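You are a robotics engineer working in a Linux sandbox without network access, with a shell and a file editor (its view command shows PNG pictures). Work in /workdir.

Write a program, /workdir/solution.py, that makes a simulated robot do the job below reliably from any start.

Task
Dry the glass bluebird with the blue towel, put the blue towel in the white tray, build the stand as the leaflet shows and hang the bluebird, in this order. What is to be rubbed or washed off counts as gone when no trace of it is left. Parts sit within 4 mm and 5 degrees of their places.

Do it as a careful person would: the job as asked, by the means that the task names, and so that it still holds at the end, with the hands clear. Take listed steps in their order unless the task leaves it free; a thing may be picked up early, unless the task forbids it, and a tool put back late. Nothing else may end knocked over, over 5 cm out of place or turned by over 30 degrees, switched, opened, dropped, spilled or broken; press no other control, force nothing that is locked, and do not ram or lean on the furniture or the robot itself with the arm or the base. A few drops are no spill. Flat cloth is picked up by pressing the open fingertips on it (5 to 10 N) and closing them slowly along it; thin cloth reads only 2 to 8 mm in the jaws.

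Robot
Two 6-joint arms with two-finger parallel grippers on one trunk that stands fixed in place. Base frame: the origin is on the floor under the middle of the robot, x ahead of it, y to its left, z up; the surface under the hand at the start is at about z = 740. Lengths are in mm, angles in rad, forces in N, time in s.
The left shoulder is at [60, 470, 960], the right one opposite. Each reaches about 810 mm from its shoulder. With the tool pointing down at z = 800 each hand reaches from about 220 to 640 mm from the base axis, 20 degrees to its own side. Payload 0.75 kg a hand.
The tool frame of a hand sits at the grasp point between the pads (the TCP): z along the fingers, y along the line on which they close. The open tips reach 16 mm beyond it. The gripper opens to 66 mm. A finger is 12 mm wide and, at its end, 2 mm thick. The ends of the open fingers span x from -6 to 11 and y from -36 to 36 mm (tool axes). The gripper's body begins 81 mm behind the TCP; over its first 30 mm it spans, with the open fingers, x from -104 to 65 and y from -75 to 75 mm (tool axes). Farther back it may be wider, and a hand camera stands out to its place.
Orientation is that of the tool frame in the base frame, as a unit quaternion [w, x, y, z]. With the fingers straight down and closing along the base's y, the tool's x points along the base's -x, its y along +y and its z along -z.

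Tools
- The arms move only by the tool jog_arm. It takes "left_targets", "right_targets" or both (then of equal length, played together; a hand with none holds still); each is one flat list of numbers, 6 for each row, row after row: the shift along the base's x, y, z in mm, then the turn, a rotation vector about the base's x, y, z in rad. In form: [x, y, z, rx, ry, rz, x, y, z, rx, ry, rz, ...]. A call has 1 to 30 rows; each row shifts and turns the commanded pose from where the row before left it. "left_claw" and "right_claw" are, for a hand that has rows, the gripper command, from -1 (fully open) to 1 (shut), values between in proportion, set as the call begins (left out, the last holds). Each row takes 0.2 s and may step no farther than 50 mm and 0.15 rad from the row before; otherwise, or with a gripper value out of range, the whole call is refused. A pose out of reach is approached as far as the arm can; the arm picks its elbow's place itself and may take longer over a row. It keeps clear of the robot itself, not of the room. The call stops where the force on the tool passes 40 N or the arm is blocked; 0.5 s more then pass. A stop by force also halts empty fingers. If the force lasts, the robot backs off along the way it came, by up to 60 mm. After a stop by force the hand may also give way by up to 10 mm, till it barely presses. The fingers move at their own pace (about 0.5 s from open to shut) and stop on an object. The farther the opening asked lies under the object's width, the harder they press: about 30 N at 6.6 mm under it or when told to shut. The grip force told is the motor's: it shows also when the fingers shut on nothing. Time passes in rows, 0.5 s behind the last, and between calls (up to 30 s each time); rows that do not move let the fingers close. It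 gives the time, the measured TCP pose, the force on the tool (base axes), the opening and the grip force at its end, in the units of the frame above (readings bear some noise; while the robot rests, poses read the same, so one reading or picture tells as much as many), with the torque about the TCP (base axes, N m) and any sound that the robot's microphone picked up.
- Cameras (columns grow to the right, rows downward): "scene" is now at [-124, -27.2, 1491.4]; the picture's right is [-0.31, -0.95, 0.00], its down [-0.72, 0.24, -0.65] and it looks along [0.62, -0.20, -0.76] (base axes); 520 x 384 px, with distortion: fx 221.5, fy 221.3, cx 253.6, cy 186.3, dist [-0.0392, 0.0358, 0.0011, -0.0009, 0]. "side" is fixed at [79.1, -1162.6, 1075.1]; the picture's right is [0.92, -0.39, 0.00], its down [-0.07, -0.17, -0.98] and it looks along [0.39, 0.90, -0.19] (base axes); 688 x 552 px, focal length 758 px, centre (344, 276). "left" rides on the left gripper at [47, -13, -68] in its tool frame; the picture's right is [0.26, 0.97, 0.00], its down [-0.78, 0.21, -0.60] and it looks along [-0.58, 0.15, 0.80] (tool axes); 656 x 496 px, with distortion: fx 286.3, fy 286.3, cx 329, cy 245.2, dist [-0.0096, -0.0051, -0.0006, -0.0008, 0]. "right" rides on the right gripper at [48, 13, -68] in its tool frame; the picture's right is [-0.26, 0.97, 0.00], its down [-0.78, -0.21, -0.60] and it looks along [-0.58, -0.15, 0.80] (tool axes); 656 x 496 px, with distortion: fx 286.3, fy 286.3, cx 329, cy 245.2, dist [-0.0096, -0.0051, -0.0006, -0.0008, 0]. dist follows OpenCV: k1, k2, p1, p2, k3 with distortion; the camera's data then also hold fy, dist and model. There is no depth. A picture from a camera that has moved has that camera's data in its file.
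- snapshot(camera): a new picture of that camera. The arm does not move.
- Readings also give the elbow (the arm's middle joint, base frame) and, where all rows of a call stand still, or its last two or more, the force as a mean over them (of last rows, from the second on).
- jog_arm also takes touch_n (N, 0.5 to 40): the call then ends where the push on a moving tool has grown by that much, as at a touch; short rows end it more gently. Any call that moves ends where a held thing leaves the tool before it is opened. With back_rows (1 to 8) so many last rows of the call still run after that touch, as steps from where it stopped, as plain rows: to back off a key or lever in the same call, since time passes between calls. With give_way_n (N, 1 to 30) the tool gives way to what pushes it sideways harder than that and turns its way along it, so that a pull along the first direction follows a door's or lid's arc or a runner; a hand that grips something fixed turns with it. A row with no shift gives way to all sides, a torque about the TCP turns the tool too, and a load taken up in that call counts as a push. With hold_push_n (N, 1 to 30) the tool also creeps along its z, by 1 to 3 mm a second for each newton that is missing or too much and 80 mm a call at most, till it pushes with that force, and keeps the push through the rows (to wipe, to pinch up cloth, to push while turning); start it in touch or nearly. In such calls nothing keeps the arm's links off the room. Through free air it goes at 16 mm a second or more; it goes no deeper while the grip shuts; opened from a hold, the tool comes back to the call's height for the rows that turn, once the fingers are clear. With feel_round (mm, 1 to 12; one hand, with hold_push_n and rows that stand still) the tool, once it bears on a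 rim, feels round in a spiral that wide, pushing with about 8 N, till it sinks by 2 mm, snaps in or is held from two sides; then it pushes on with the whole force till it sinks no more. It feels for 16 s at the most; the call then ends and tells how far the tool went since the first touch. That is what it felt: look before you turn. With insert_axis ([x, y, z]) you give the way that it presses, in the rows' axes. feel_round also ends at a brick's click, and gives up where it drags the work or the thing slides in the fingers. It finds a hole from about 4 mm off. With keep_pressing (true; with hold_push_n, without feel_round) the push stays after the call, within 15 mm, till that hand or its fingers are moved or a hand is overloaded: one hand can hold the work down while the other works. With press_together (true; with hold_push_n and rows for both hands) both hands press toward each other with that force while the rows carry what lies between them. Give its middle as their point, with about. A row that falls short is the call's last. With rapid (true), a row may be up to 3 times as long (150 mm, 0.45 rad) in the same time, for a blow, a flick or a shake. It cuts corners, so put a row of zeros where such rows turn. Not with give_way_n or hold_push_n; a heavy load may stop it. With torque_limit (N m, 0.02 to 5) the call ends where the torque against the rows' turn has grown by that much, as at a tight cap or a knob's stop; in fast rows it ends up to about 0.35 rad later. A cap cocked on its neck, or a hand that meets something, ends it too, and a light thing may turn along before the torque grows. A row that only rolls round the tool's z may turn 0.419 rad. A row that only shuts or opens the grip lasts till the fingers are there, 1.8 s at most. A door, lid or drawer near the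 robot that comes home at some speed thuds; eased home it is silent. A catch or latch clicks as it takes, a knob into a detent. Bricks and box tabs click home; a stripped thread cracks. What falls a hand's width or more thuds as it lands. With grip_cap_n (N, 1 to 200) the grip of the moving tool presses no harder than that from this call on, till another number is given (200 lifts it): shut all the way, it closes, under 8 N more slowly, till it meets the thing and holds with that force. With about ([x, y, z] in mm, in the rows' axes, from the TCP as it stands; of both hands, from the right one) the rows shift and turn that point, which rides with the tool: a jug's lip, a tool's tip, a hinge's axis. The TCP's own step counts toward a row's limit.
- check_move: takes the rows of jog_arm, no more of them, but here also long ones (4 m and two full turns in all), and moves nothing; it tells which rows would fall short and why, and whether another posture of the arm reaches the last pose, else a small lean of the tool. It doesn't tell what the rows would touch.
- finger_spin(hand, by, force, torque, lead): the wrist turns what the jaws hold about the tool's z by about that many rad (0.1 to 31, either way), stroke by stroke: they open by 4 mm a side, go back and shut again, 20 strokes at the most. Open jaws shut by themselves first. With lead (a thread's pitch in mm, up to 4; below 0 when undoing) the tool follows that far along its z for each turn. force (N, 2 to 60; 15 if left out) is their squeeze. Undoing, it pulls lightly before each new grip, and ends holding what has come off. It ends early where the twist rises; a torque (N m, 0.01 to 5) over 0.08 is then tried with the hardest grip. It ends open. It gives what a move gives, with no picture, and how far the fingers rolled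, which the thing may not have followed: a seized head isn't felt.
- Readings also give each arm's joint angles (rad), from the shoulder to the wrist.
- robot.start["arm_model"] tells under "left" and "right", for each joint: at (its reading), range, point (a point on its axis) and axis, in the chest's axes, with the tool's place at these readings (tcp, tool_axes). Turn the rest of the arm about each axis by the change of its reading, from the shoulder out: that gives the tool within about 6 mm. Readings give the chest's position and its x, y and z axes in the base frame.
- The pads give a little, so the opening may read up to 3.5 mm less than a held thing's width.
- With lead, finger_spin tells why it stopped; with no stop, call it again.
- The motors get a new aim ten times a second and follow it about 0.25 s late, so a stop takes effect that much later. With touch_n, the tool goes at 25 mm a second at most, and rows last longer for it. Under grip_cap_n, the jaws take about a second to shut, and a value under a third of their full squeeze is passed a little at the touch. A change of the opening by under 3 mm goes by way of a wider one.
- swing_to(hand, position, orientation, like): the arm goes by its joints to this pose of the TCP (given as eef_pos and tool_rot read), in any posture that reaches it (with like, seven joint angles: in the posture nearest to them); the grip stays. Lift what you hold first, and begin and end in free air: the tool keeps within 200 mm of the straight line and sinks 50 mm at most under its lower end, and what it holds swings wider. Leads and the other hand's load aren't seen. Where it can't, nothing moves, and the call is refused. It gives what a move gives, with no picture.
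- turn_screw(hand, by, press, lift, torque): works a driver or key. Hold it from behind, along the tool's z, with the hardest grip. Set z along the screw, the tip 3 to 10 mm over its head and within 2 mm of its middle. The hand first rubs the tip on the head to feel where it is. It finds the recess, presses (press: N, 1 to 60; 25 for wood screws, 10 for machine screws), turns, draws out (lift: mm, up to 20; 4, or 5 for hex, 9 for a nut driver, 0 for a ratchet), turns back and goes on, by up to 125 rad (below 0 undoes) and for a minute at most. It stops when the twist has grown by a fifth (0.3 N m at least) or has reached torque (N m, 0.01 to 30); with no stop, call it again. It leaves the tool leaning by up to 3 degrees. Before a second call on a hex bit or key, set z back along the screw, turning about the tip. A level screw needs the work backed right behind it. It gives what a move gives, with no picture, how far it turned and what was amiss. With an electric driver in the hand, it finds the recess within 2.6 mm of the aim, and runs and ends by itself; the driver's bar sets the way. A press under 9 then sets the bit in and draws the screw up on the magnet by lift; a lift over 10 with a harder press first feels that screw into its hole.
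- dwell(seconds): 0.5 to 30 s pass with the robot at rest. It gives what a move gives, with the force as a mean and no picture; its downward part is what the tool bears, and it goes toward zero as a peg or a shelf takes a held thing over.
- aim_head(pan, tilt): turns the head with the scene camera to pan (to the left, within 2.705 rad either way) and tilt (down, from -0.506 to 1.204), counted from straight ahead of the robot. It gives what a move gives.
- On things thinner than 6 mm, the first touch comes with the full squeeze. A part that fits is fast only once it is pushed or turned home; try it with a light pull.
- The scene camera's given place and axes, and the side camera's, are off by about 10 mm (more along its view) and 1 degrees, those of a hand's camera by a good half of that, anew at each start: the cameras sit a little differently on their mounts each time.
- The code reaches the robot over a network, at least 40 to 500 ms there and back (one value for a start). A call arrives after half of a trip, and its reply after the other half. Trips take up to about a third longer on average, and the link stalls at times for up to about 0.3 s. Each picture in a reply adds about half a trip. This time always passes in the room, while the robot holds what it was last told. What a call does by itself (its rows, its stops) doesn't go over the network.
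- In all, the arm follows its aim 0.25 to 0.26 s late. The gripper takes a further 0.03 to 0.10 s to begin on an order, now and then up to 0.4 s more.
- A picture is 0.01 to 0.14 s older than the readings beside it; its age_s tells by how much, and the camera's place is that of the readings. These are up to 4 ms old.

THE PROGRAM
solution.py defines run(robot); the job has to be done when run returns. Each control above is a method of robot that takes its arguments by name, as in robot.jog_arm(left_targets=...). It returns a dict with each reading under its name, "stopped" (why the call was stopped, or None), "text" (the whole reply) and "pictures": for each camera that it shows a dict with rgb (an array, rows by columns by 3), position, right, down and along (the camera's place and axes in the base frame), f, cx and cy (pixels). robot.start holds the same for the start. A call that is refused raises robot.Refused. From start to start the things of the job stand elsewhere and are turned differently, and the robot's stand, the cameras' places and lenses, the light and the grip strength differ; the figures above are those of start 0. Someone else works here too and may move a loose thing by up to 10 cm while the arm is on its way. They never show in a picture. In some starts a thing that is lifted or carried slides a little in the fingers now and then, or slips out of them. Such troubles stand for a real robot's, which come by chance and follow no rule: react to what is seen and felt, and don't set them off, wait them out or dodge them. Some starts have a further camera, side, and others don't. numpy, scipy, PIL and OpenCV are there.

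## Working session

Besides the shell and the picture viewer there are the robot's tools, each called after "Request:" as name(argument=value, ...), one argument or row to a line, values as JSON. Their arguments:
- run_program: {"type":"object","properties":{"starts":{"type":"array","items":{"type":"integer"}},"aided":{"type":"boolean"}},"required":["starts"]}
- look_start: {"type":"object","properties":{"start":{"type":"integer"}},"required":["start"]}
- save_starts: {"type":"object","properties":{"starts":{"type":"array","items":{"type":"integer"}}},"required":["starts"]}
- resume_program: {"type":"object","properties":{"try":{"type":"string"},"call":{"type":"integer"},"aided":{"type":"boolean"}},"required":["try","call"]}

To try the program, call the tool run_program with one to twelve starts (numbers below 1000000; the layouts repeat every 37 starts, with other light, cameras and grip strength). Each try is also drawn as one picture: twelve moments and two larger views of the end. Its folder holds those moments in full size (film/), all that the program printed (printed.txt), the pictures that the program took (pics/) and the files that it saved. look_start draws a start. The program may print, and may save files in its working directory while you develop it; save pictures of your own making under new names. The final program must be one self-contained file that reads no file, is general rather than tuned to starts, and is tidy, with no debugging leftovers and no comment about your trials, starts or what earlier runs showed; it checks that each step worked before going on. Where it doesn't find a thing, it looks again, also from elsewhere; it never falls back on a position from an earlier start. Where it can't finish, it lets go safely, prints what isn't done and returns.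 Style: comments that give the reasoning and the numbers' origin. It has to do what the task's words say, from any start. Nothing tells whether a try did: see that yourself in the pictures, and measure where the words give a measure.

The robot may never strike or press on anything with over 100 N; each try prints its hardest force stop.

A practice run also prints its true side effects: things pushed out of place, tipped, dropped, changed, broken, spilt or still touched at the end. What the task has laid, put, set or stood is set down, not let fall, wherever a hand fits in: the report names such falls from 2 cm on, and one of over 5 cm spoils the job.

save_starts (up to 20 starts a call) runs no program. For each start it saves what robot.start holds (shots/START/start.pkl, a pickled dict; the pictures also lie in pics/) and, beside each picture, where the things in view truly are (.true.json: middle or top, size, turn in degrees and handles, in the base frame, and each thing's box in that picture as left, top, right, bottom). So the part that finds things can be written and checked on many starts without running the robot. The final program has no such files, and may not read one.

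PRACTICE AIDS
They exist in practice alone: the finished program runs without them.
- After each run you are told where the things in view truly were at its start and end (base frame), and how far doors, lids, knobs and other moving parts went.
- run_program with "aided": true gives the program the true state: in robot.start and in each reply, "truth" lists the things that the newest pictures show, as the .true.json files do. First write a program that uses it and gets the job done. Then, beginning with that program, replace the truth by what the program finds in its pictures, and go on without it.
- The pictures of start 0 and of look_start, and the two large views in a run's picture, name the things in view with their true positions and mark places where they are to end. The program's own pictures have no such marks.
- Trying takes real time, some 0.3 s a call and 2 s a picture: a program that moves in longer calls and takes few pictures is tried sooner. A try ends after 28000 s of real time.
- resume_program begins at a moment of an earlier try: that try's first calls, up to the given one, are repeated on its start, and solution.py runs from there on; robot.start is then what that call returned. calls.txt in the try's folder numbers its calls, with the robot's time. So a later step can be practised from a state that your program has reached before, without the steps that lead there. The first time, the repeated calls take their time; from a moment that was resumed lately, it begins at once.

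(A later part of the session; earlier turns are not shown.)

View /workdir/runs/033_start299/film.png

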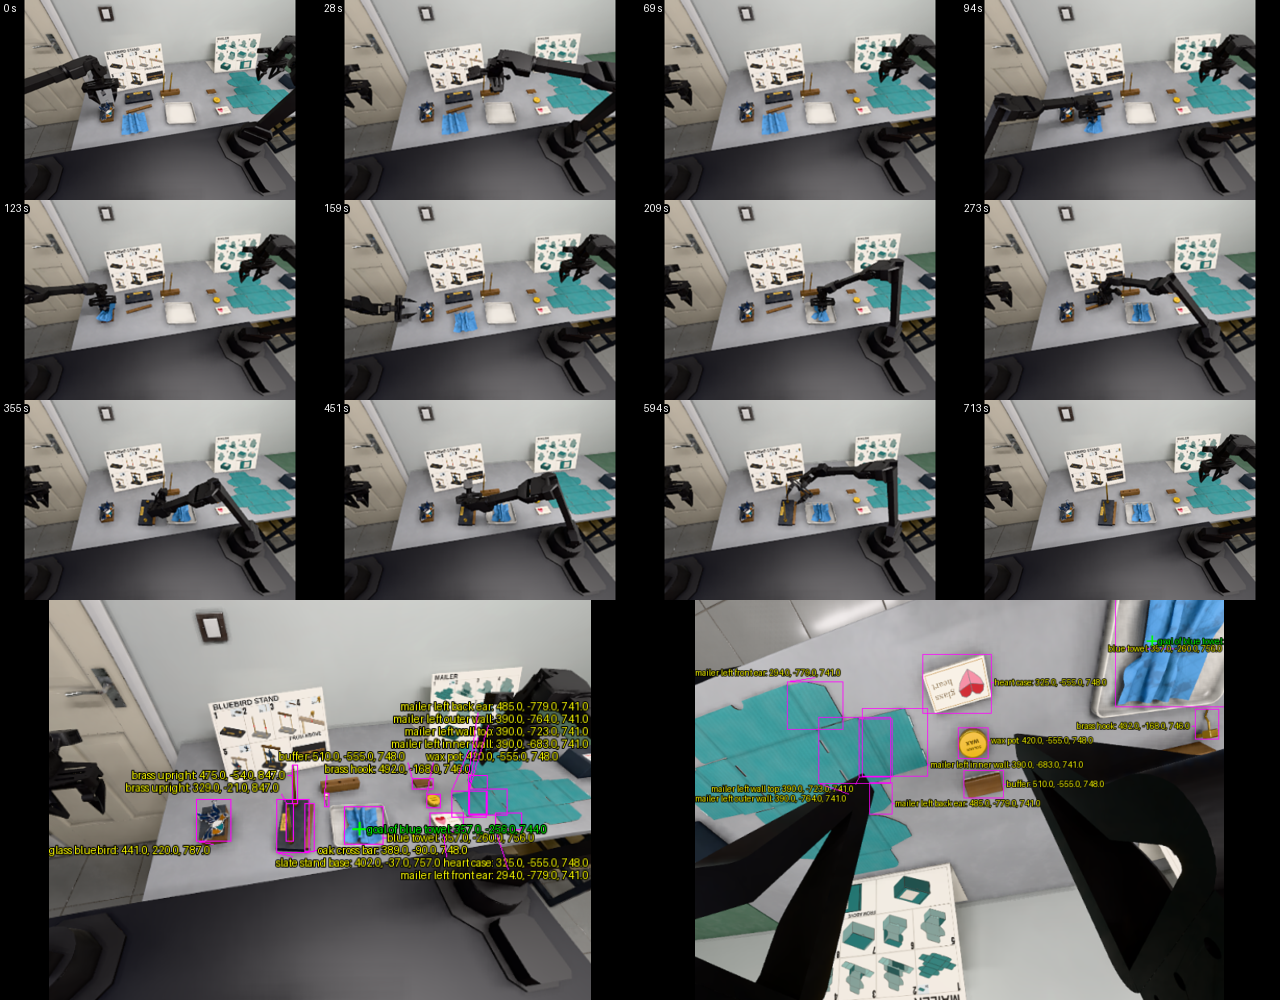

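View /workdir/runs/033_start301/film.png

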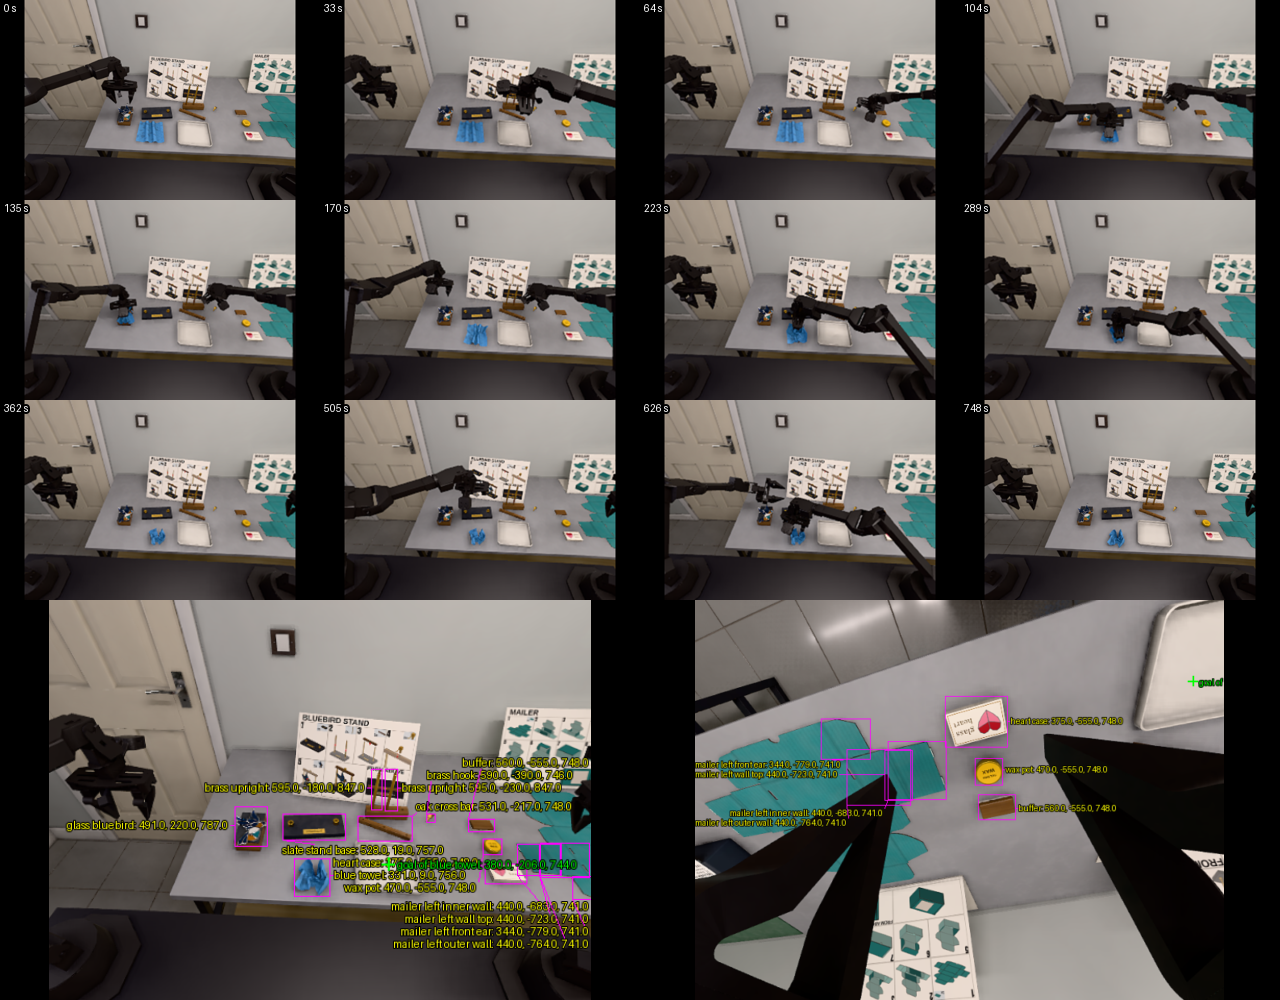

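```bash
cd /workdir; cat src/h_hands.py
```

```text
# ----------------------------------------------------------------------------------------------
# Picking up, setting down and lining up
# ----------------------------------------------------------------------------------------------
BACK = pose((0, 0, -35))        # from a grasp to where the hand begins its straight way in
RISE = 45.0                     # lifts an upright clear of its 32 mm deep hole
RELAY = 4.0                     # the cost of setting a thing down to take it anew


class Goals:
    """Poses that a thing may be brought to, each with a cost. It comes from lead away, and must be
    held within span of its origin."""

    def __init__(self, poses, costs=0.0, lead=RISE * EZ, span=np.inf):
        self.poses, self.costs, self.lead, self.span = np.reshape(poses, (-1, 4, 4)), np.zeros(len(poses)) + costs, lead, span


class Hands(Rig):
    def __init__(self, robot):
        super().__init__(robot)
        self.taken_from, self.draw = {}, 0
        self.failed = {name: np.zeros(len(kind_of(name).grasps.holds)) for name in ("towel", "base", *SEATS)}    # tries, for each hold

    def go(self, arm, T, margin=18.0, speed=180.0):
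        """Travels to T; the other arm makes room if it must."""
        q = inverse(arm.side, T)
        if arm.room(q) < min(30, arm.room(q, ("other arm",)) - 1):
            self.park(arm.other)
        if not arm.travel(T, margin, speed):
            self.park(arm.other)
            if not any(arm.travel(T, less, speed) for less in (margin, margin / 2)):
                raise Trouble("no free way for the %s arm" % arm.side)

    def strains(self, arm, name, places, grasps, slack=0.0, lead=RISE * EZ):
        """For each of the thing's places and each grasp, the strain there, backed off and lead away."""
        T = np.asarray(places)[:, None] @ grasps
        return arm.worst_strain([T, T @ BACK, shifted(T, lead)], kind_of(name).grasps.opening, (name,), slack)

    def grasp_poses(self, name):
        kind, place = kind_of(name), self.belief[name]
        return kind.grasps.over(place, max(TABLE, at(place, kind.corners)[:, 2].min()))

    def pick_costs(self, arm, name):
        """For each hold the least cost of taking the thing where it is, and the grasp that has it."""
        kind, place, (T, rise) = kind_of(name), self.belief[name], self.grasp_poses(name)
        grasps, starts = kind.grasps, shifted(T, BACK[2, 3] * kind.grasps.ways @ place[:3, :3].T)
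        cost = grasps.costs + 0.3 * rise + arm.worst_strain([T, starts, shifted(T, RISE * EZ)], grasps.openings, (name, "towel"))
        boxes = self.obstacles((name, "table", "towel"))
        for share in (0.0, 0.5):        # the closing fingers must not catch anything else
            k = np.isfinite(cost)
            if k.any():
                openings = share * grasps.openings[k] + (1 - share) * grasps.widths[grasps.hold[k]]
                cost[k] += np.where(clearance(moved_balls(T[k], finger_balls(openings)), boxes) > -0.3, 0, np.inf)
        k = np.isfinite(cost) & (grasps.slants > 0)
        if k.any():         # the thing must not swing into another as it is squared up
            before, after = moved_balls(place, kind.balls), moved_balls(T[k] @ inv(grasps.holds[grasps.hold[k]]), kind.balls)
            gaps = np.minimum(clearance(after, boxes), clearance((before + after) / 2, boxes))
            cost[k] += np.where(gaps > min(8, clearance(before, boxes) - 1), 0, np.inf)
        cost = cost.reshape(len(grasps.holds), -1)
        return cost.min(1) + 2 * self.failed[name], cost.argmin(1) + cost.shape[1] * np.arange(len(cost))

    def goal_costs(self, arm, name, goals, holds, slack=0.0):
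        """For each goal and each hold."""
        cost = self.strains(arm, name, goals.poses, holds, slack, goals.lead) + goals.costs[:, None]
        return np.where(np.linalg.norm(holds[:, :3, 3], axis=1) < goals.span, cost, np.inf)

    def put_costs(self, arm, name, goals, which):
        """For each hold in which, the least cost of bringing the thing to a goal."""
        holds = kind_of(name).grasps.holds
        cost = np.full(len(holds), np.inf)
        cost[which] = self.goal_costs(arm, name, goals, holds[which]).min(0, initial=np.inf)
        return cost

    def choose(self, name, goals, picks):
        """The cost, arm and grasp that best suit both the thing's present place and a goal. The
        dearer picks are only reckoned with if they might still win."""
        best, least = (np.inf, None, None), min(cost.min() for cost, _ in picks.values())
        for (low, high), arm in itertools.product(((0, least + 1), (least + 1, np.inf)), picks):
            cost, grasp = picks[arm]
            cost = cost + self.put_costs(arm, name, goals, (cost >= low) & (cost < min(high, best[0] - 0.5)))
            if cost.min() < best[0]:
                best = cost.min(), arm, grasp[cost.argmin()]
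        return best

    def holder_of(self, name):
        return next((arm for arm in self.arms if arm.held == name), None)

    def free_places(self, name, drop=0.0):
        """Places to lay the thing down (drop over the table), and the cost of each. Half of them are chosen to
        suit the way it is held, or can be taken. The draw stays the same till it has proved of no use,
        so that a planned place comes up again."""
        kind, n, rng, holder = kind_of(name), 9000, np.random.default_rng(self.draw), self.holder_of(name)
        home, soft = self.taken_from[name] if holder else self.belief[name], name == "towel"
        near = np.linspace(0, 1, n)[:, None] ** 1.5 * rng.normal(size=(n, 3)) * (200, 200, 1 if soft else 6)
        spots = home[:2, 3] + near[:, :2]
        if not soft:        # a part may have to go far, for the other arm to take it
            spots[n // 2:] = rng.uniform(self.low, self.high, (n // 2, 2))
        places = pose(np.c_[spots, np.full(n, TABLE + drop)], about(2, yaw_of(home) + near[:, 2]))
        places = places @ rng.choice(kind.rests, n) @ rng.choice(kind.same, n)
        corners, luck = at(places, kind.corners)[..., :2], 12 * rng.random(n)
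        gaps = np.full(n, -np.inf)
        inside = np.all((corners > self.low - 5) & (corners < np.minimum(self.high + 5, (680, 1e4))), (1, 2))
        if inside.any():
            gaps[inside] = clearance(moved_balls(places[inside], kind.balls), self.obstacles((name, "table")))
        order = np.argsort(luck - np.minimum(gaps, 30))
        cells = np.round(np.c_[places[order, :2, 3] / 15, 2.4 * places[order, :3, :3].reshape(-1, 9)])
        order = order[np.sort(np.unique(cells, axis=0, return_index=True)[1])[:1000]]       # one of each that are much alike
        order, suits = order[gaps[order] > (-6 if soft else 8)], []
        for arm in [holder] if holder else self.arms:
            if holder:
                holds = inv(self.belief.value[name])[None]
            else:
                cost = self.pick_costs(arm, name)[0]
                holds = kind.grasps.holds[np.argsort(cost)[:min(10, np.isfinite(cost).sum())]]
            suits.append(np.isfinite(self.strains(arm, name, places[order], holds, 1.5 if holder else 0.0)).any(1))
        half = {"towel": 30, "hook": 350}.get(name, 100)      # the hook has many ways to lie
        order = np.union1d(order[:half], order[np.any(suits, 0)][:half])
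        places, fees = places[order], RELAY + 8 / (gaps[order] + 10)
        if name == "bird":      # the table may be too full for it, but there is its block
            turns = np.repeat(degrees(-180, 180, 30), len(kind.rests))
            on_block = self.belief["block"] @ pose((BLOCK_TOP + drop) * EZ, about(2, turns)) @ np.resize(kind.rests, (len(turns), 4, 4))
            places, fees = np.concatenate([places, on_block]), np.r_[fees, RELAY + 0.2 * np.abs(turns)]
        return places, fees

    def relay(self, name, costs):
        """costs(arm, holds wanted) is what each hold costs at one end of the thing's way. Returns
        the free places with their costs from that end, and the holds' costs with up to two of these
        places in between."""
        grasps, (places, fees) = kind_of(name).grasps, self.free_places(name)
        steps = {arm: self.strains(arm, name, places, grasps.holds) for arm in self.arms}
        costs = {arm: costs(arm, np.isfinite(steps[arm]).any(0)) for arm in self.arms}
        for _ in range(2):
            value = fees + np.min([(steps[arm] + costs[arm]).min(1) for arm in self.arms], 0)
            costs = {arm: np.minimum(costs[arm], grasps.hold_costs + (steps[arm] + value[:, None]).min(0, initial=np.inf)) for arm in self.arms}
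        return Goals(places[np.isfinite(value)], value[np.isfinite(value)]), costs

    def stations(self, name, goals):
        """Free places, each with the cost of going on from there to the goals."""
        return self.relay(name, lambda arm, wanted: kind_of(name).grasps.hold_costs + self.put_costs(arm, name, goals, wanted))[0]

    def best_goal(self, arm, goals):
        """The goal that suits the way the thing is really held, or None."""
        cost = self.goal_costs(arm, arm.held, goals, inv(self.belief.value[arm.held])[None], 1.5)[:, 0]
        return goals.poses[cost.argmin()] if np.isfinite(cost).any() else None

    def free_hands(self, keep=None):
        for arm in self.arms:
            if arm.held and arm.held != keep:
                self.put_by(arm, Goals([self.taken_from[arm.held]]))

    def check_neighbours(self, name):
        """A falling thing or a groping hand may have pushed the tray or the base."""
        for other in ("tray", "base"):
            if self.gap(name, other) < 45:
                self.belief.loosen(other, lying(10, 0.08))
                self.locate(other)

    def fetch(self, name, goals):
        """Gets the thing into a hand so that it can go to one of the goals, if need be by laying it
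        down on the way. Returns the arm and that goal."""
        self.free_hands(name)
        for _ in range(8):
            arm = self.holder_of(name)
            if arm:
                goal = self.best_goal(arm, goals)
                if goal is not None:
                    return arm, goal
                self.put_by(arm, goals)
            self.locate(name)
            if name in self.strayed or self.failed[name].any():
                self.check_neighbours(name)
            picks = {arm: self.pick_costs(arm, name) for arm in self.arms}
            best = self.choose(name, goals, picks)
            if best[0] > 2 * RELAY:
                best = min(best, self.choose(name, self.stations(name, goals), picks), key=lambda option: option[0])
            if not np.isfinite(best[0]):
                break
            self.take(best[1], name, best[2])
        self.draw += 1
        raise Trouble("no hand can get a fitting hold of the %s" % name)

    def take(self, arm, name, k):
        """Takes the thing with its grasp k. A hold that fails is less likely to be chosen again."""
        hold, self.taken_from[name] = kind_of(name).grasps.hold[k], self.belief[name]
        G = inv(self.belief[name]) @ self.grasp_poses(name)[0][k]
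        self.failed[name][hold] += 1
        if name == "towel":
            self.pinch(arm, G)
        else:
            self.reach_for(arm, name, G, k)
            self.grip(arm, name, k)
        self.failed[name][hold] -= 1

    def reach_for(self, arm, name, G, k):
        """Brings the open hand to G in the thing's frame, looking at the thing at each stage."""
        belief, grasps, planned = self.belief, kind_of(name).grasps, self.belief[name]
        start, close, brink = (shifted(G, back * grasps.ways[k]) for back in (BACK[2, 3], -18, -6))
        arm.jaws(grasps.openings[k])
        self.go(arm, planned @ start)
        arm.way_back = [arm.tool]
        for stage in (close, G):
            if not self.spot([arm.look()], name, whole=False):
                raise Trouble("the %s is not where it was" % name)
            change = gap_between(planned @ G, belief[name] @ G)
            if norm(change[:3]) > 15 or norm(change[3:]) > 0.25:
                raise Trouble("the %s has been moved" % name)
            if stage is G:      # a short last step ends truer than a long one
                if arm.miss(belief[name] @ close) > grasps.openings[k] / 10:
                    arm.settle(belief[name] @ close, 1.2)
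                arm.line(belief[name] @ brink, speed=30)
            arm.line(belief[name] @ stage, speed=30)
        fit = self.edge_fit([arm.look()], name)
        if not self.trusted(fit) and fit.count > 30 and fit.share < 0.3:
            raise Trouble("the %s has shifted under the fingers" % name)
        if arm.miss(belief[name] @ G) > 0.8:
            arm.settle(belief[name] @ G)

    def grip(self, arm, name, k):
        """Shuts the jaws, and lifts the thing unless it is the base."""
        belief, grasps, place, tool = self.belief, kind_of(name).grasps, self.belief[name], arm.tool
        width, slant, seated = grasps.widths[grasps.hold[k]], grasps.slants[k], belief.parent[name]
        self.touching = True
        if name == "bird" and grasps.hold_costs[grasps.hold[k]] > 1:
            arm.press(2)        # in any but its best holds the fingertips ride over the 5 mm rim unless they are right down
            tool = arm.tool
        else:
            arm.rest()
        off = gap_between(np.eye(4), inv(tool) @ place @ grasps.poses[k]) * (1, 0, 1, 0, 1, 0)     # the pads square it up
        if slant:       # under so low a cap the jaws close slowly, and the thing swings round gently
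            arm.jaws(0, grip_cap_n=6)
        arm.jaws(0, grip_cap_n=200)
        if not -4.0 < arm.opening - width < 1.9:
            raise Trouble("the jaws read %.1f mm on the %s" % (arm.opening, name))
        held = nudged(np.eye(4), off) @ inv(grasps.holds[grasps.hold[k]])
        belief.put(name, held, spread_about(vec(1.5, 0.2, 1.5, 0, 0.04, 0) + (0.012 + 0.5 * slant) * vec(8, 0, 8, 1, 0.3, 1), held[:3, 3]), arm.side)
        arm.held, arm.least_gap, arm.setbacks = name, max(width - 8, 1.0), 0
        if name != "base":
            self.lift(arm, RISE)
            if seated and name in RODS:
                self.pull_clear(arm)
            elif not self.check_hold(arm) and not seated:
                self.touching = True
                arm.line(tool, speed=25)
                self.let_go(arm, place, loose(5, 0.1))
                raise Trouble("the %s did not sit in the jaws as it should" % name)

    def lift(self, arm, height):
        arm.way_back = [shifted(arm.tool, height * EZ)]
        arm.line(shifted(arm.tool, 10 * EZ), speed=20)
        arm.line(*arm.way_back)
        self.touching = False

    def pinch(self, arm, G):
        """The open fingertips press on the cloth with 8 N, a little more after each failure, and close
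        along it in steps. The first push takes up what gap is left, the second sets the force."""
        belief = self.belief
        arm.jaws(66)
        self.go(arm, shifted(belief["towel"] @ G, 60 * EZ))
        sight, = self.sights([arm.look()], "towel")
        blue, seen = sight.read(self.cloth, sight.view.colours["blue"])
        if np.sum(seen & (blue < 0.2)) > 0.3 * seen.sum():
            raise Trouble("the towel is not where it was")
        arm.way_back, self.touching = [arm.tool], True
        arm.line(shifted(belief["towel"] @ G, -4 * EZ))
        for _ in range(2):
            arm.press(min(7 + self.failed["towel"].sum(), 12))
        for opening in (50, 35, 20, 8, 0):
            arm.jaws(opening)
        if arm.opening < 0.8:
            raise Trouble("the fingers shut on no cloth")
        belief.put("towel", inv(G), loose(5, 0.1), arm.side)
        arm.held, arm.least_gap = "towel", 0.6
        self.lift(arm, 70)

    def check_hold(self, arm):
        """Sees anew how the thing sits between the pads. A hand's own camera sees neither end of an
        upright, so the other hand looks at that, best along the line about which it swings."""
        name = arm.held
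        if name not in RODS:
            return self.fit_hold(arm, arm.look())
        arm.way_on = [shifted(arm.tool, rise * EZ) for rise in (-60, 50)]
        view = self.view(arm.other, at(self.belief[name], np.outer(np.linspace(0, ROD_LENGTH, 5), EZ)), 220,
                         lambda lines: np.abs(unit(lines) @ arm.tool[:3, 1]) - 4 * np.abs(unit(lines)[:, 2] - 0.3), (name,))
        return view is None or self.fit_hold(arm, view)

    def fit_hold(self, arm, view, share=0.45):
        """Tries the ways in which the held thing may have slid or turned. Each has a handicap, so
        that the likelier one wins a near tie."""
        name, belief, options = arm.held, self.belief, []
        before, held = belief.state(), belief.value[name]
        near, far, askew = (spread_about(vec(slide, across, slide, tip, swing, tip), held[:3, 3])
                            for slide, across, swing, tip in ((2.5, 0.1, 0.04, 0.005), (9, 0.1, 0.15, 0.005), (4, 2, 0.1, 0.12)))
        guesses = [(held, near, 3, 0.0), (held, far, 16, 0.12), (held, askew, 16, 0.2)]
        if name in RODS:
            guesses += [(held @ pose(slide * EZ), near, 2, 0.08) for slide in range(-80, 81, 8)]
        if name == "bar":
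            guesses.append((held @ KINDS["bar"].twins[1], far, 8, 0.05))
        for T, spread, tries, handicap in guesses:
            belief.restore(before)
            belief.value[name] = T
            belief.loosen(name, spread)
            fit = self.edge_fit([view], name, tries)
            if not options or fit.share > max(0.55, share, options[0][1].share + handicap / 3):
                options.append((fit.score - handicap * fit.count, fit, belief.state()))
        _, fit, state = max(options, key=lambda option: option[0])
        belief.restore(state)
        return self.trusted(fit, share)

    def pull_clear(self, arm):
        """An upright that has slid in the jaws may still have its foot in a hole; it is then lifted farther."""
        name = arm.held
        for _ in range(3):
            self.check_hold(arm)
            sunk = TABLE + SOCKET_TOP - at(self.belief[name], kind_of(name).corners)[:, 2].min()
            if sunk < -3:
                break
            self.lift(arm, sunk + 18)

    def tool_for(self, arm, place):
        """The tool pose that puts the held thing at place."""
        return place @ inv(self.belief.value[arm.held])

    def let_go(self, arm, T, spread, parent=None):
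        """Opens the jaws and backs off; the thing is then taken to be at T in the parent's frame.
        From a hanging bird they open fully, or the finger in its notch would drag it round."""
        name, arm.held = arm.held, None
        self.belief.put(name, T, spread, parent)
        arm.way_back = [shifted(arm.tool, 60 * EZ) if name == "towel" else arm.tool @ BACK]
        arm.rest()
        arm.jaws(66 if parent == "hook" else min(arm.opening + kind_of(name).grasps.play - 2, 66))
        arm.line(*arm.way_back)
        self.touching, arm.way_on = False, []

    def set_down(self, arm, place):
        name = arm.held
        self.go(arm, self.tool_for(arm, shifted(place, (70 if name == "towel" else RISE) * EZ)), 35 if name == "towel" else 18)
        if name != "towel":
            self.check_hold(arm)
        arm.way_back = [arm.tool]
        arm.line(self.tool_for(arm, shifted(place, 5 * EZ)))
        self.touching = True
        arm.line(self.tool_for(arm, shifted(place, -1.5 * EZ)), speed=15)
        self.let_go(arm, place, loose(3, 0.12) if name == "hook" else lying(4, 0.08))
        self.note(name)

    def put_by(self, arm, goals):
        """Lays the held thing on the table, where it can best be taken on to the goals. If the
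        fingertips would meet the table first, it is let go a few millimetres above it."""
        name = arm.held
        place = self.best_goal(arm, self.stations(name, goals))
        if place is not None:
            return self.set_down(arm, place)
        for drop in (0, 4, 9, 16):
            place = self.best_goal(arm, Goals(*self.free_places(name, drop)))
            if place is not None:
                self.set_down(arm, place)
                return self.lose(name)
        self.draw += 1
        raise Trouble("there is no free place for the %s" % name)

    def watch(self, watcher, name, point, target, distance):
        """Takes the watcher to where it learns most about how a point of one thing lies to the target."""
        known = np.linalg.inv(self.belief.between(name, point, target) + 0.01 * np.eye(3))

        def worth(lines):       # from 17 to 45 degrees up: flatter hides the holes, steeper the part's end
            e, blur = unit(lines), 0.1 + 0.0012 * np.linalg.norm(lines, axis=1)
            left = np.linalg.inv(known + (np.eye(3) - e[:, :, None] * e[:, None, :]) / blur[:, None, None] ** 2)
            slope = np.maximum(0.3 - e[:, 2], e[:, 2] - 0.7).clip(0)
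            if name == "bird":      # edge on, it shows no panes
                slope += (0.35 - np.abs(e @ self.belief[name][:3, 2])).clip(0)
            return -0.8 * np.log(left[:, 0, 0] + left[:, 1, 1] + 0.3 * left[:, 2, 2]) - 8 * slope

        spots = at(self.belief[name], point) + np.vstack([np.zeros(3), 18 * np.eye(3), -18 * np.eye(3)])
        return self.view(watcher, spots, distance, worth, (target, name))

    def recover(self):
        """Takes the hands out of touch the way they came."""
        for arm in self.arms:
            way, arm.way_back, arm.way_on = arm.way_back, [], []
            try:
                if arm.held == "base":
                    self.let_go(arm, flat(*self.belief["base"][:2, 3], yaw_of(self.belief["base"])), lying(8, 0.12))
                elif way:
                    if not arm.held and (arm.value("grasp_force") > 3 or arm.opening < 10):     # a fold of cloth gives no force
                        arm.jaws(min(arm.opening + 14, 66))
                    arm.line(*way, speed=30)
                    self.touching = False
                    arm.settle(way[-1], 3.0)
            except Trouble as trouble:
                print("Backing off:", trouble)
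        self.touching = False
```

```bash
cd /workdir; cat src/g_rig.py
```

```text
# ----------------------------------------------------------------------------------------------
# The robot as a whole: what stands in its way, and looking
# ----------------------------------------------------------------------------------------------
HOME = {"left": pose((300, 400, 1050), tool_axes(0, 0)), "right": pose((300, -560, 1050), tool_axes(0, 0))}
ROOM = {"table": Box((150, -1500, 600), (1200, 900, TABLE)), "platform": Box((-400, -700, 600), (185, 700, 835))}
# Until the table has been surveyed, anything as tall as an upright may stand on it, and a leaflet at its back.
UNSEEN = {"unseen": Box((200, -1500, 600), (1200, 900, TABLE + 215)), "unseen back": Box((590, -1500, 600), (1200, 900, TABLE + 275))}
# Overlapping patches that cover each arm's part of the table, from the middle outward.
ZONES = {"right": [(530, -20), (460, -250), (640, -330), (520, -470)], "left": [(530, 0), (440, 190), (640, 20)]}
# What a thing may lie on or against; these must not mask it in a search.
PARTNERS = {"bird": ("block",), "holder": RODS, "upright": ("holder", "bar"), "bar": ("hook",), "hook": ("bar", "holder"),
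            "towel": ("base", "bird", "block", "bar", "holder", "hook")}
# The share of its edges that tells a thing from a chance fit, where that is more than usual: the bird's
# panes lie so close together that two thirds of them may fit at a wrong place.
SURE = {"bird": 0.72, "hook": 0.55}


def patch(centre, half_x, half_y):
    return grid((-half_x, 0, half_x), (-half_y, 0, half_y), 0) + centre


def fresh_lines(views, centre, novelty=1.0, rise=1.0, front=np.zeros(3)):
    """Rates lines of sight: they should have that rise (1: from straight above), go toward front
    and differ from those of the views."""
    used = [unit(view.camera[:3, 3] - centre) for view in views]

    def worth(lines):
        apart = np.min([np.linalg.norm(unit(lines) - u, axis=1) for u in used] + [np.full(len(lines), 0.7)], 0)
        return novelty * apart - (2 if rise == 1 else 4) * np.abs(unit(lines)[:, 2] - rise) + 3 * unit(lines) @ front
    return worth


class Rig:
    def __init__(self, robot):
        self.robot, self.last = robot, robot.start
        self.rng, self.belief, self.touching = np.random.default_rng(1), Belief(), False
        self.room, self.lost, self.strayed, self.kept, self.cloth = dict(ROOM), set(), set(), 0, None
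        self.low, self.high = np.full(2, 1e4), np.full(2, -1e4)     # the bounds of the job's things and the bare table beside them
        self.arms = self.left, self.right = Arm(self, "left"), Arm(self, "right")

    def call(self, name, **arguments):
        self.last = getattr(self.robot, name)(**arguments)
        for arm in self.arms:
            q = inverse(arm.side, arm.reading())
            if np.isfinite(q).all():
                self.belief.move_arm(arm.side, q)
        return self.last

    def lose(self, name):
        """The thing is not where it was. Its old place only tells where to begin to look."""
        if self.belief.parent[name]:
            self.belief.attach(name, None)
        self.lost.add(name)
        self.strayed.add(name)

    def check_grips(self):
        for arm in self.arms:
            if arm.held and arm.opening < arm.least_gap:
                name, arm.held = arm.held, None
                self.lose(name)
                raise Trouble("the %s slipped out of the %s hand" % (name, arm.side))

    def things(self):
        return [name for name in self.belief.value if name.split()[-1] in KINDS and kind_of(name).solids and name not in self.lost]

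    def obstacles(self, ignore=()):
        boxes = [box for name, box in self.room.items() if name not in ignore]
        if "unseen" not in self.room:       # other people's things lie to the right of the job's, and a leaflet stands behind them
            boxes += [Box((150, -1500, 600), (1200, self.low[1] - 25, TABLE + 22)), Box((590, -1500, 600), (1200, self.low[1] - 110, TABLE + 275))]
        for name in self.things():
            if name not in ignore and name not in (self.left.held, self.right.held):
                boxes += [box.moved(self.belief[name]) for box in kind_of(name).solids]
        return boxes

    def gap(self, name, other):
        return clearance(moved_balls(self.belief[name], kind_of(name).balls), [box.moved(self.belief[other]) for box in kind_of(other).solids])

    @contextlib.contextmanager
    def reserving(self, placed):
        """Counts things as if they stood at these places too; placed holds (name, pose)."""
        before = self.room
        self.room = before | {(len(before), k, j): box.moved(T)
                              for k, (name, T) in enumerate(placed) for j, box in enumerate(kind_of(name).solids)}
        try:
            yield
        finally:
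            self.room = before

    @contextlib.contextmanager
    def without(self, *names):
        """Counts things as if they had been taken away."""
        before, self.lost = self.lost, self.lost | set(names)
        try:
            yield
        finally:
            self.lost = before

    def park(self, arm):
        if arm.miss(HOME[arm.side]) > 30 and not any(arm.travel(HOME[arm.side], margin) for margin in (25, 12, 5)):
            raise Trouble("the %s arm has no free way back" % arm.side)

    def viewpoints(self, arm, points, distance, worth, through, margin):
        """Tool poses, best first, from which the hand's camera has the points in free sight, from
        not much farther than distance. worth rates the lines from the points to the camera;
        through names the things that the points belong to."""
        n, mount, lens = 6000, self.belief.value[arm.side + " camera"], arm.lens
        lens.hidden = finger_mask(lens, mount, arm.opening)
        # Draw the tool's axes about the outward direction, and the spot in the picture.
        out = points.mean(0) - SHOULDER[arm.side]
        R = tool_axes(np.arctan2(out[1], out[0]) + self.rng.normal(size=n) * 0.9, self.rng.uniform(-0.3, 1.9, n), self.rng.uniform(-2.9, 2.9, n))
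        spot = self.rng.uniform((-0.55, -0.6, 1), (0.55, 0.4, 1), (n, 3))
        far = distance * np.exp(self.rng.uniform(0, 0.8, n))
        sight = (R @ (unit(spot) @ mount[:3, :3].T)[..., None])[..., 0] * far[:, None]
        T = pose(points.mean(0) - sight - R @ mount[:3, 3], R)
        q = inverse(arm.side, T)
        keep = (joint_room(q) > 0.06) & (sight[:, 2] < 0.25 * far)
        T, q, sight, far = T[keep], q[keep], sight[keep], far[keep]
        cameras = T @ mount
        eyes = cameras[:, None, :3, 3]
        pixels = lens.pixel((points - eyes) @ cameras[:, :3, :3], np.eye(4))
        seen = np.all([lens.sees(pixels + d) for d in ((25, 0), (-25, 0), (0, 25), (0, -25))], 0)
        seen &= ~balls_block(arm.other.balls(arm.other.posture, load=False), points, eyes)
        for name in set(self.things()) - set(through):
            for box in kind_of(name).solids:
                seen &= box.moved(self.belief[name]).entry(points, eyes - points) > 1
        score = 4 * seen.mean(1) - np.log(far / distance) - 0.12 * np.linalg.norm(q - arm.posture, axis=1) + worth(-sight)
        best = [k for k in np.argsort(-score)[:600] if seen[k].any()]
        for k in range(0, len(best), 50):
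            yield from T[best[k:k + 50]][arm.room(q[best[k:k + 50]]) > margin]

    def view(self, arm, points, distance, worth, through, margin=22.0):
        for T in itertools.islice(self.viewpoints(arm, points, distance, worth, through, margin), 0, 60, 12):
            if arm.travel(T, margin):
                return arm.look()
        return None

    def keep(self, view):
        """Gives a view its own camera pose in the belief, so that it serves after the arm has moved
        on. The last ten are kept."""
        name, self.kept = "view %d" % (self.kept % 10), self.kept + 1
        self.belief.put(name, np.eye(4), np.zeros(6), view.name)
        self.belief.attach(name, None)
        view.name, view.number = name, self.kept
        return view

    def overview(self, points, distance, earlier=(), novelty=1.0, rise=1.0, front=np.zeros(3)):
        """A kept view of the points by the nearer free arm, in a list that is empty if there is none."""
        centre = points.mean(0)
        for arm in sorted((a for a in self.arms if not a.held), key=lambda a: norm(centre + 200 * front - SHOULDER[a.side])):
            if not arm.other.held and norm(arm.other.tool[:2, 3] - centre[:2]) < 380:
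                self.park(arm.other)
            arm.jaws(66)
            view = self.view(arm, points, distance, fresh_lines(earlier, centre, novelty, rise, front), set(self.things()) - {"leaflet"}, 25)
            if view is not None:
                return [self.keep(view)]
        return []

    def edge_fit(self, views, name, tries=2, found=None):
        return self.belief.fit(views, [name], [other for other in self.things() if other != name], tries, self.rng, found)

    def trusted(self, fit, share=0.5):
        """Corrects the belief by a fit if enough of the edges were where they should be."""
        good = bool(fit.count >= 12 and fit.share > share and fit.surprise < 40)
        if good:
            self.belief.accept(fit)
        return good

    def match(self, view, name, tries=2):
        return self.trusted(self.edge_fit([view], name, tries))

    def sights(self, views, name):
        masks = set(self.things()) - {name, *PARTNERS.get(name.split()[-1], ())}
        for view in views:
            view.camera = self.belief[view.name]
        return [Sight(view, [box.moved(self.belief[other]) for other in masks for box in kind_of(other).covers]) for view in views]

    def note(self, name):
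        self.lost.discard(name)
        if name != "leaflet":
            corners = at(self.belief[name], kind_of(name).corners)[:, :2]
            self.low, self.high = np.minimum(self.low, corners.min(0)), np.maximum(self.high, corners.max(0))

    def adopt(self, views, name, guesses, share, count=0):
        """Starts the thing anew at whichever guess its edges bear out best, if any. A guess is a
        pose, its spread and a handicap; at least count edge points must be in sight."""
        before, best = self.belief.state(), None
        for T, spread, handicap in guesses:
            self.belief.put(name, T, spread)
            fit = self.edge_fit(views, name, 8 if handicap else 4, None if handicap else T)
            if best is None or fit.score - handicap * fit.count > best[0]:
                best = fit.score - handicap * fit.count, fit, self.belief.state()
        self.belief.restore(best[2])
        if best[1].count < count or not self.trusted(best[1], share):
            self.belief.restore(before)
            return False
        self.note(name)
        return True

    def spot(self, views, name, whole=True):
        """Finds a thing in views of the whole or of a part of it, also where someone has moved it;
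        tells whether it did."""
        known, kind = name in self.things(), kind_of(name)
        stay = self.edge_fit(views, name, 4) if known else None
        enough = SURE.get(name, 0.55 if whole else 0.45)       # from close by, one edge lost in a shadow weighs much
        if name == "hook" or (known and self.belief.parent[name]):      # a search in one view cannot tell their poses
            return known and self.trusted(stay, enough)
        if name in self.lost and name in SEATS:
            return len(views) > 1 and self.spot_fallen(views, name)
        if not known:
            return self.spot_anew(views, name, None)
        corners, stick = at(self.belief[name], kind.corners), name in ("bar", *RODS)
        if not (stick and corners[:, 2].mean() > TABLE + 12) and self.spot_anew(views, name, stay):
            return True
        # Only its holes tell which way up the bar is, and only its two ends which way an upright lies.
        if stick and whole and stay.share < 0.9:
            spread = np.maximum(self.belief.doubt(name), lying(10, 0.1))
            if self.adopt(views, name, [(self.belief[name] @ twin, spread, 0) for twin in kind.twins], max(0.6, stay.share + 0.06)):
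                return True
        return self.trusted(stay, enough)

    def spot_anew(self, views, name, stay):
        """Searches for a thing that lies flat. A new place has to fit clearly better than the old one, whose fit is stay."""
        kind, sights, looks = kind_of(name), self.sights(views, name), LOOKS[name.split()[-1]]
        rests = kind.rests if name != "bird" else np.concatenate([[pose(BLOCK_TOP * EZ)] * 2, kind.rests])
        found, value = search(sights, looks, rests, self.rng)
        if value <= 0.72 or (stay and likeness(sights, looks, self.belief[name][None])[0] > value - 0.06):
            return False
        share = max(SURE.get(name, 0.6), stay.share + 0.1) if stay else 0.6
        if stay and self.trusted(self.edge_fit(views, name, 2, found), share):       # it was the arm that was off
            return True
        return self.adopt(views, name, [(found @ twin, lying(40, 0.2), 0) for twin in kind.twins], share)

    def spot_fallen(self, views, name):
        """A thing that fell may lie on another or lean on it, which takes two views to tell. That has
        to explain the edges clearly better than lying flat on the table does."""
        kind, sights, guesses = kind_of(name), self.sights(views, name), []
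        raised = np.concatenate([shifted(kind.rests, height * EZ) for height in (10, SLAB_TOP, 32, BLOCK_TOP)])
        for rests, spread, handicap in ((kind.rests, lying(40, 0.2), 0), (raised, loose(8, 0.15), 0.1)):
            found, value = search(sights, LOOKS[name.split()[-1]], rests, self.rng)
            guesses += [(found @ twin, spread, handicap) for twin in kind.twins if value > 0.5]
        return bool(guesses) and self.adopt(views, name, guesses, 0.62, 70)

    def spot_towel(self, views):
        """The towel's frame has y along its longer side."""
        self.cloth = find_towel(self.sights(views, "towel"))
        if self.cloth is None:
            return False
        middle, (width, length), angle = cv2.minAreaRect(self.cloth[:, :2].astype(np.float32))
        found = flat(*(self.cloth[:, :2].mean(0) + middle) / 2, np.radians(angle + 90 * (width > length)))
        self.belief.put("towel", shifted(found, (self.support(found[:3, 3], "towel") - TABLE) * EZ), lying(5, 0.1))
        self.note("towel")
        return True

    def support(self, point, name):
        """The height of what the open fingertips would meet about that point."""
        above = ring(point, 30, 8) * (1, 1, 0) + (TABLE + 70) * EZ
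        return TABLE + 70 - min(box.entry(above, 0 * above - EZ).min() for box in self.obstacles((name, *RODS)))

    def spot_hook(self, views):
        """Brass lumps in the views are looked at from near by, till one proves to be the hook. Three
        quarters of its outline may fit a wrong pose, so a poor fit counts only after many views."""
        sights, tried = self.sights(views, "hook"), [np.zeros(3)]
        for _ in range(3):
            cube, value = find_cube(sights, self.rng, lambda p: on_table(p) & (np.linalg.norm(p[..., None, :] - tried, axis=-1).min(-1) > 40))
            if value < 0.6:
                break
            tried.append(cube)
            close = []
            for distance, rise, share in ((150, 1, 1), (120, 1, 0.8), (120, 0.7, 0.78), (120, 0.6, 0.74), (120, 1, 0.66)):
                close += self.overview(patch(cube, 25, 25), distance, close, 3.0, rise)
                near = self.sights(close, "hook")
                better, value = find_cube(near, self.rng, lambda p: np.linalg.norm(p - tried[-1], axis=-1) < 45)
                if value < 0.6:
                    break
                cube = better
                if len(close) > 1:
                    T, misfit = find_hook(near, cube, self.rng)
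                    if misfit < 2.2 and self.adopt(close, "hook", [(T, loose(10, 0.15), 0)], share):
                        return True
        return False

    def find(self, views, name):
        if name == "towel":
            return self.spot_towel(views)
        if name == "hook":
            return (name in self.things() and self.trusted(self.edge_fit(views, name, 4), 0.78)) or self.spot_hook(views)
        return self.spot(views, name)

    def match_all(self, view, name):
        """Matches what the thing stands on or hangs from, from the bottom up, then the thing itself."""
        parent = self.belief.parent[name]
        if parent in KINDS:
            self.match_all(view, parent)
        return self.match(view, name)

    def seated(self, name):
        """Whether a thing that sits in another is seen there, in up to three views from the side."""
        points, views = at(self.belief[name], kind_of(name).corners[::3]), []
        for _ in range(3):
            views += self.overview(points, 200, views, 2.0, 0.35, -self.belief["base"][:3, 1] * (name == "bird"))
            if views and self.match_all(views[-1], name):
                return True
        return False

    def locate(self, name):
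        """Looks for a thing at its last place, then in a seat that it may have dropped into, then
        about that place, then all over the table."""
        places = [(patch(vec(x, y, TABLE), 130, 180), 380) for zones in ZONES.values() for x, y in zones]
        if name in self.belief.value:
            last = self.belief[name]
            if self.belief.parent[name]:
                if self.seated(name):
                    return
                self.locate("base")         # someone may have moved the whole stand
                if self.seated(name):
                    return
                self.lose(name)
            else:
                for T, spread, parent in (seats[name] for seats in (STORED, SEATS) if name in seats and name in self.lost):
                    if norm(at(self.belief[parent], T[:3, 3]) - last[:3, 3]) < 200:
                        self.belief.put(name, T, spread, parent)
                        self.lost.discard(name)
                        if self.seated(name):
                            return
                        self.lose(name)
            corners = at(last, kind_of(name).corners)
            centre, half = corners.mean(0), np.ptp(corners, axis=0) / 2
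            below = vec(*centre[:2], TABLE)
            places.sort(key=lambda place: norm(place[0].mean(0) - below))
            places = [(patch(below, 150, 150), 330)] * 2 + places
            if name not in self.lost:
                places.insert(0, (patch(centre, half[0] + 10, half[1] + 10), 110 + 0.9 * norm(half)))
        views = []
        for k, (points, distance) in enumerate(places):
            views += self.overview(points, distance, views[-2:])
            views = [view for view in views[-4:] if view.number > self.kept - 10]
            if views and self.find(views, name):
                return
            if k and name in self.things():
                self.lose(name)
        raise Trouble("the %s was not found" % name)

    def calibrate(self, arm):
        """The fingers in their own camera's picture tell where that camera really sits."""
        names, before, good = ["%s finger%+d" % (arm.side, s) for s in (-1, 1)], self.belief.state(), True
        for opening in (45, 66):
            arm.jaws(opening)
            view = arm.look()
            view.hidden[:] = False
            for s, name in zip((-1, 1), names):
                self.belief.put(name, pose((0, s * arm.opening / 2, 0)), loose(0.05, 0.0005), arm.side)
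            good = good and self.trusted(self.belief.fit([view], names, (), 16, self.rng), 0.75)
        if not good:        # a dark background hides the dark fingers; a later view will serve
            self.belief.restore(before)
        return good

    def survey(self):
        """Both hands look over the table from above. The base is easy to tell in a single view, so
        it calibrates the arms; the other things are then sought in all the views together."""
        self.room.update(UNSEEN)
        belief, calibrated, views = self.belief, set(), []
        wanted = ("base", "leaflet", "holder", "bird", "tray", "bar", "towel")
        for _ in range(3):
            earlier, views = views, []
            for arm in (self.left, self.right):
                self.park(arm.other)
                for x, y in ZONES[arm.side]:
                    points = patch(vec(x, y, TABLE), 130, 180)
                    view = self.view(arm, points, 380, fresh_lines(earlier + views, points.mean(0)), wanted, 25)
                    if view is not None:
                        if arm not in calibrated and self.calibrate(arm):
                            calibrated.add(arm)
                            view = arm.look()
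                        self.spot([view], "base")
                        views.append(self.keep(view))
            for name in wanted:
                if name not in belief.value and self.find(views, name):
                    if name == "bird":
                        belief.put("block", flat(*belief[name][:2, 3], yaw_of(belief[name])), lying(2, 0.02))
                    for rod in RODS if name == "holder" else ():
                        belief.put(rod, *STORED[rod])
            if len(calibrated) == 2 and all(name in belief.value for name in wanted):
                break
        else:
            raise Trouble("not found: " + (", ".join(name for name in wanted if name not in belief.value) or "the fingers in their cameras"))
        self.room = dict(ROOM)
        edge = bare_up_to(self.sights(views, "table"), self.low[0], self.low[1] - 25)
        if not self.spot_hook(views):
            self.locate("hook")
        self.low[1] = min(self.low[1], edge + 45)
```

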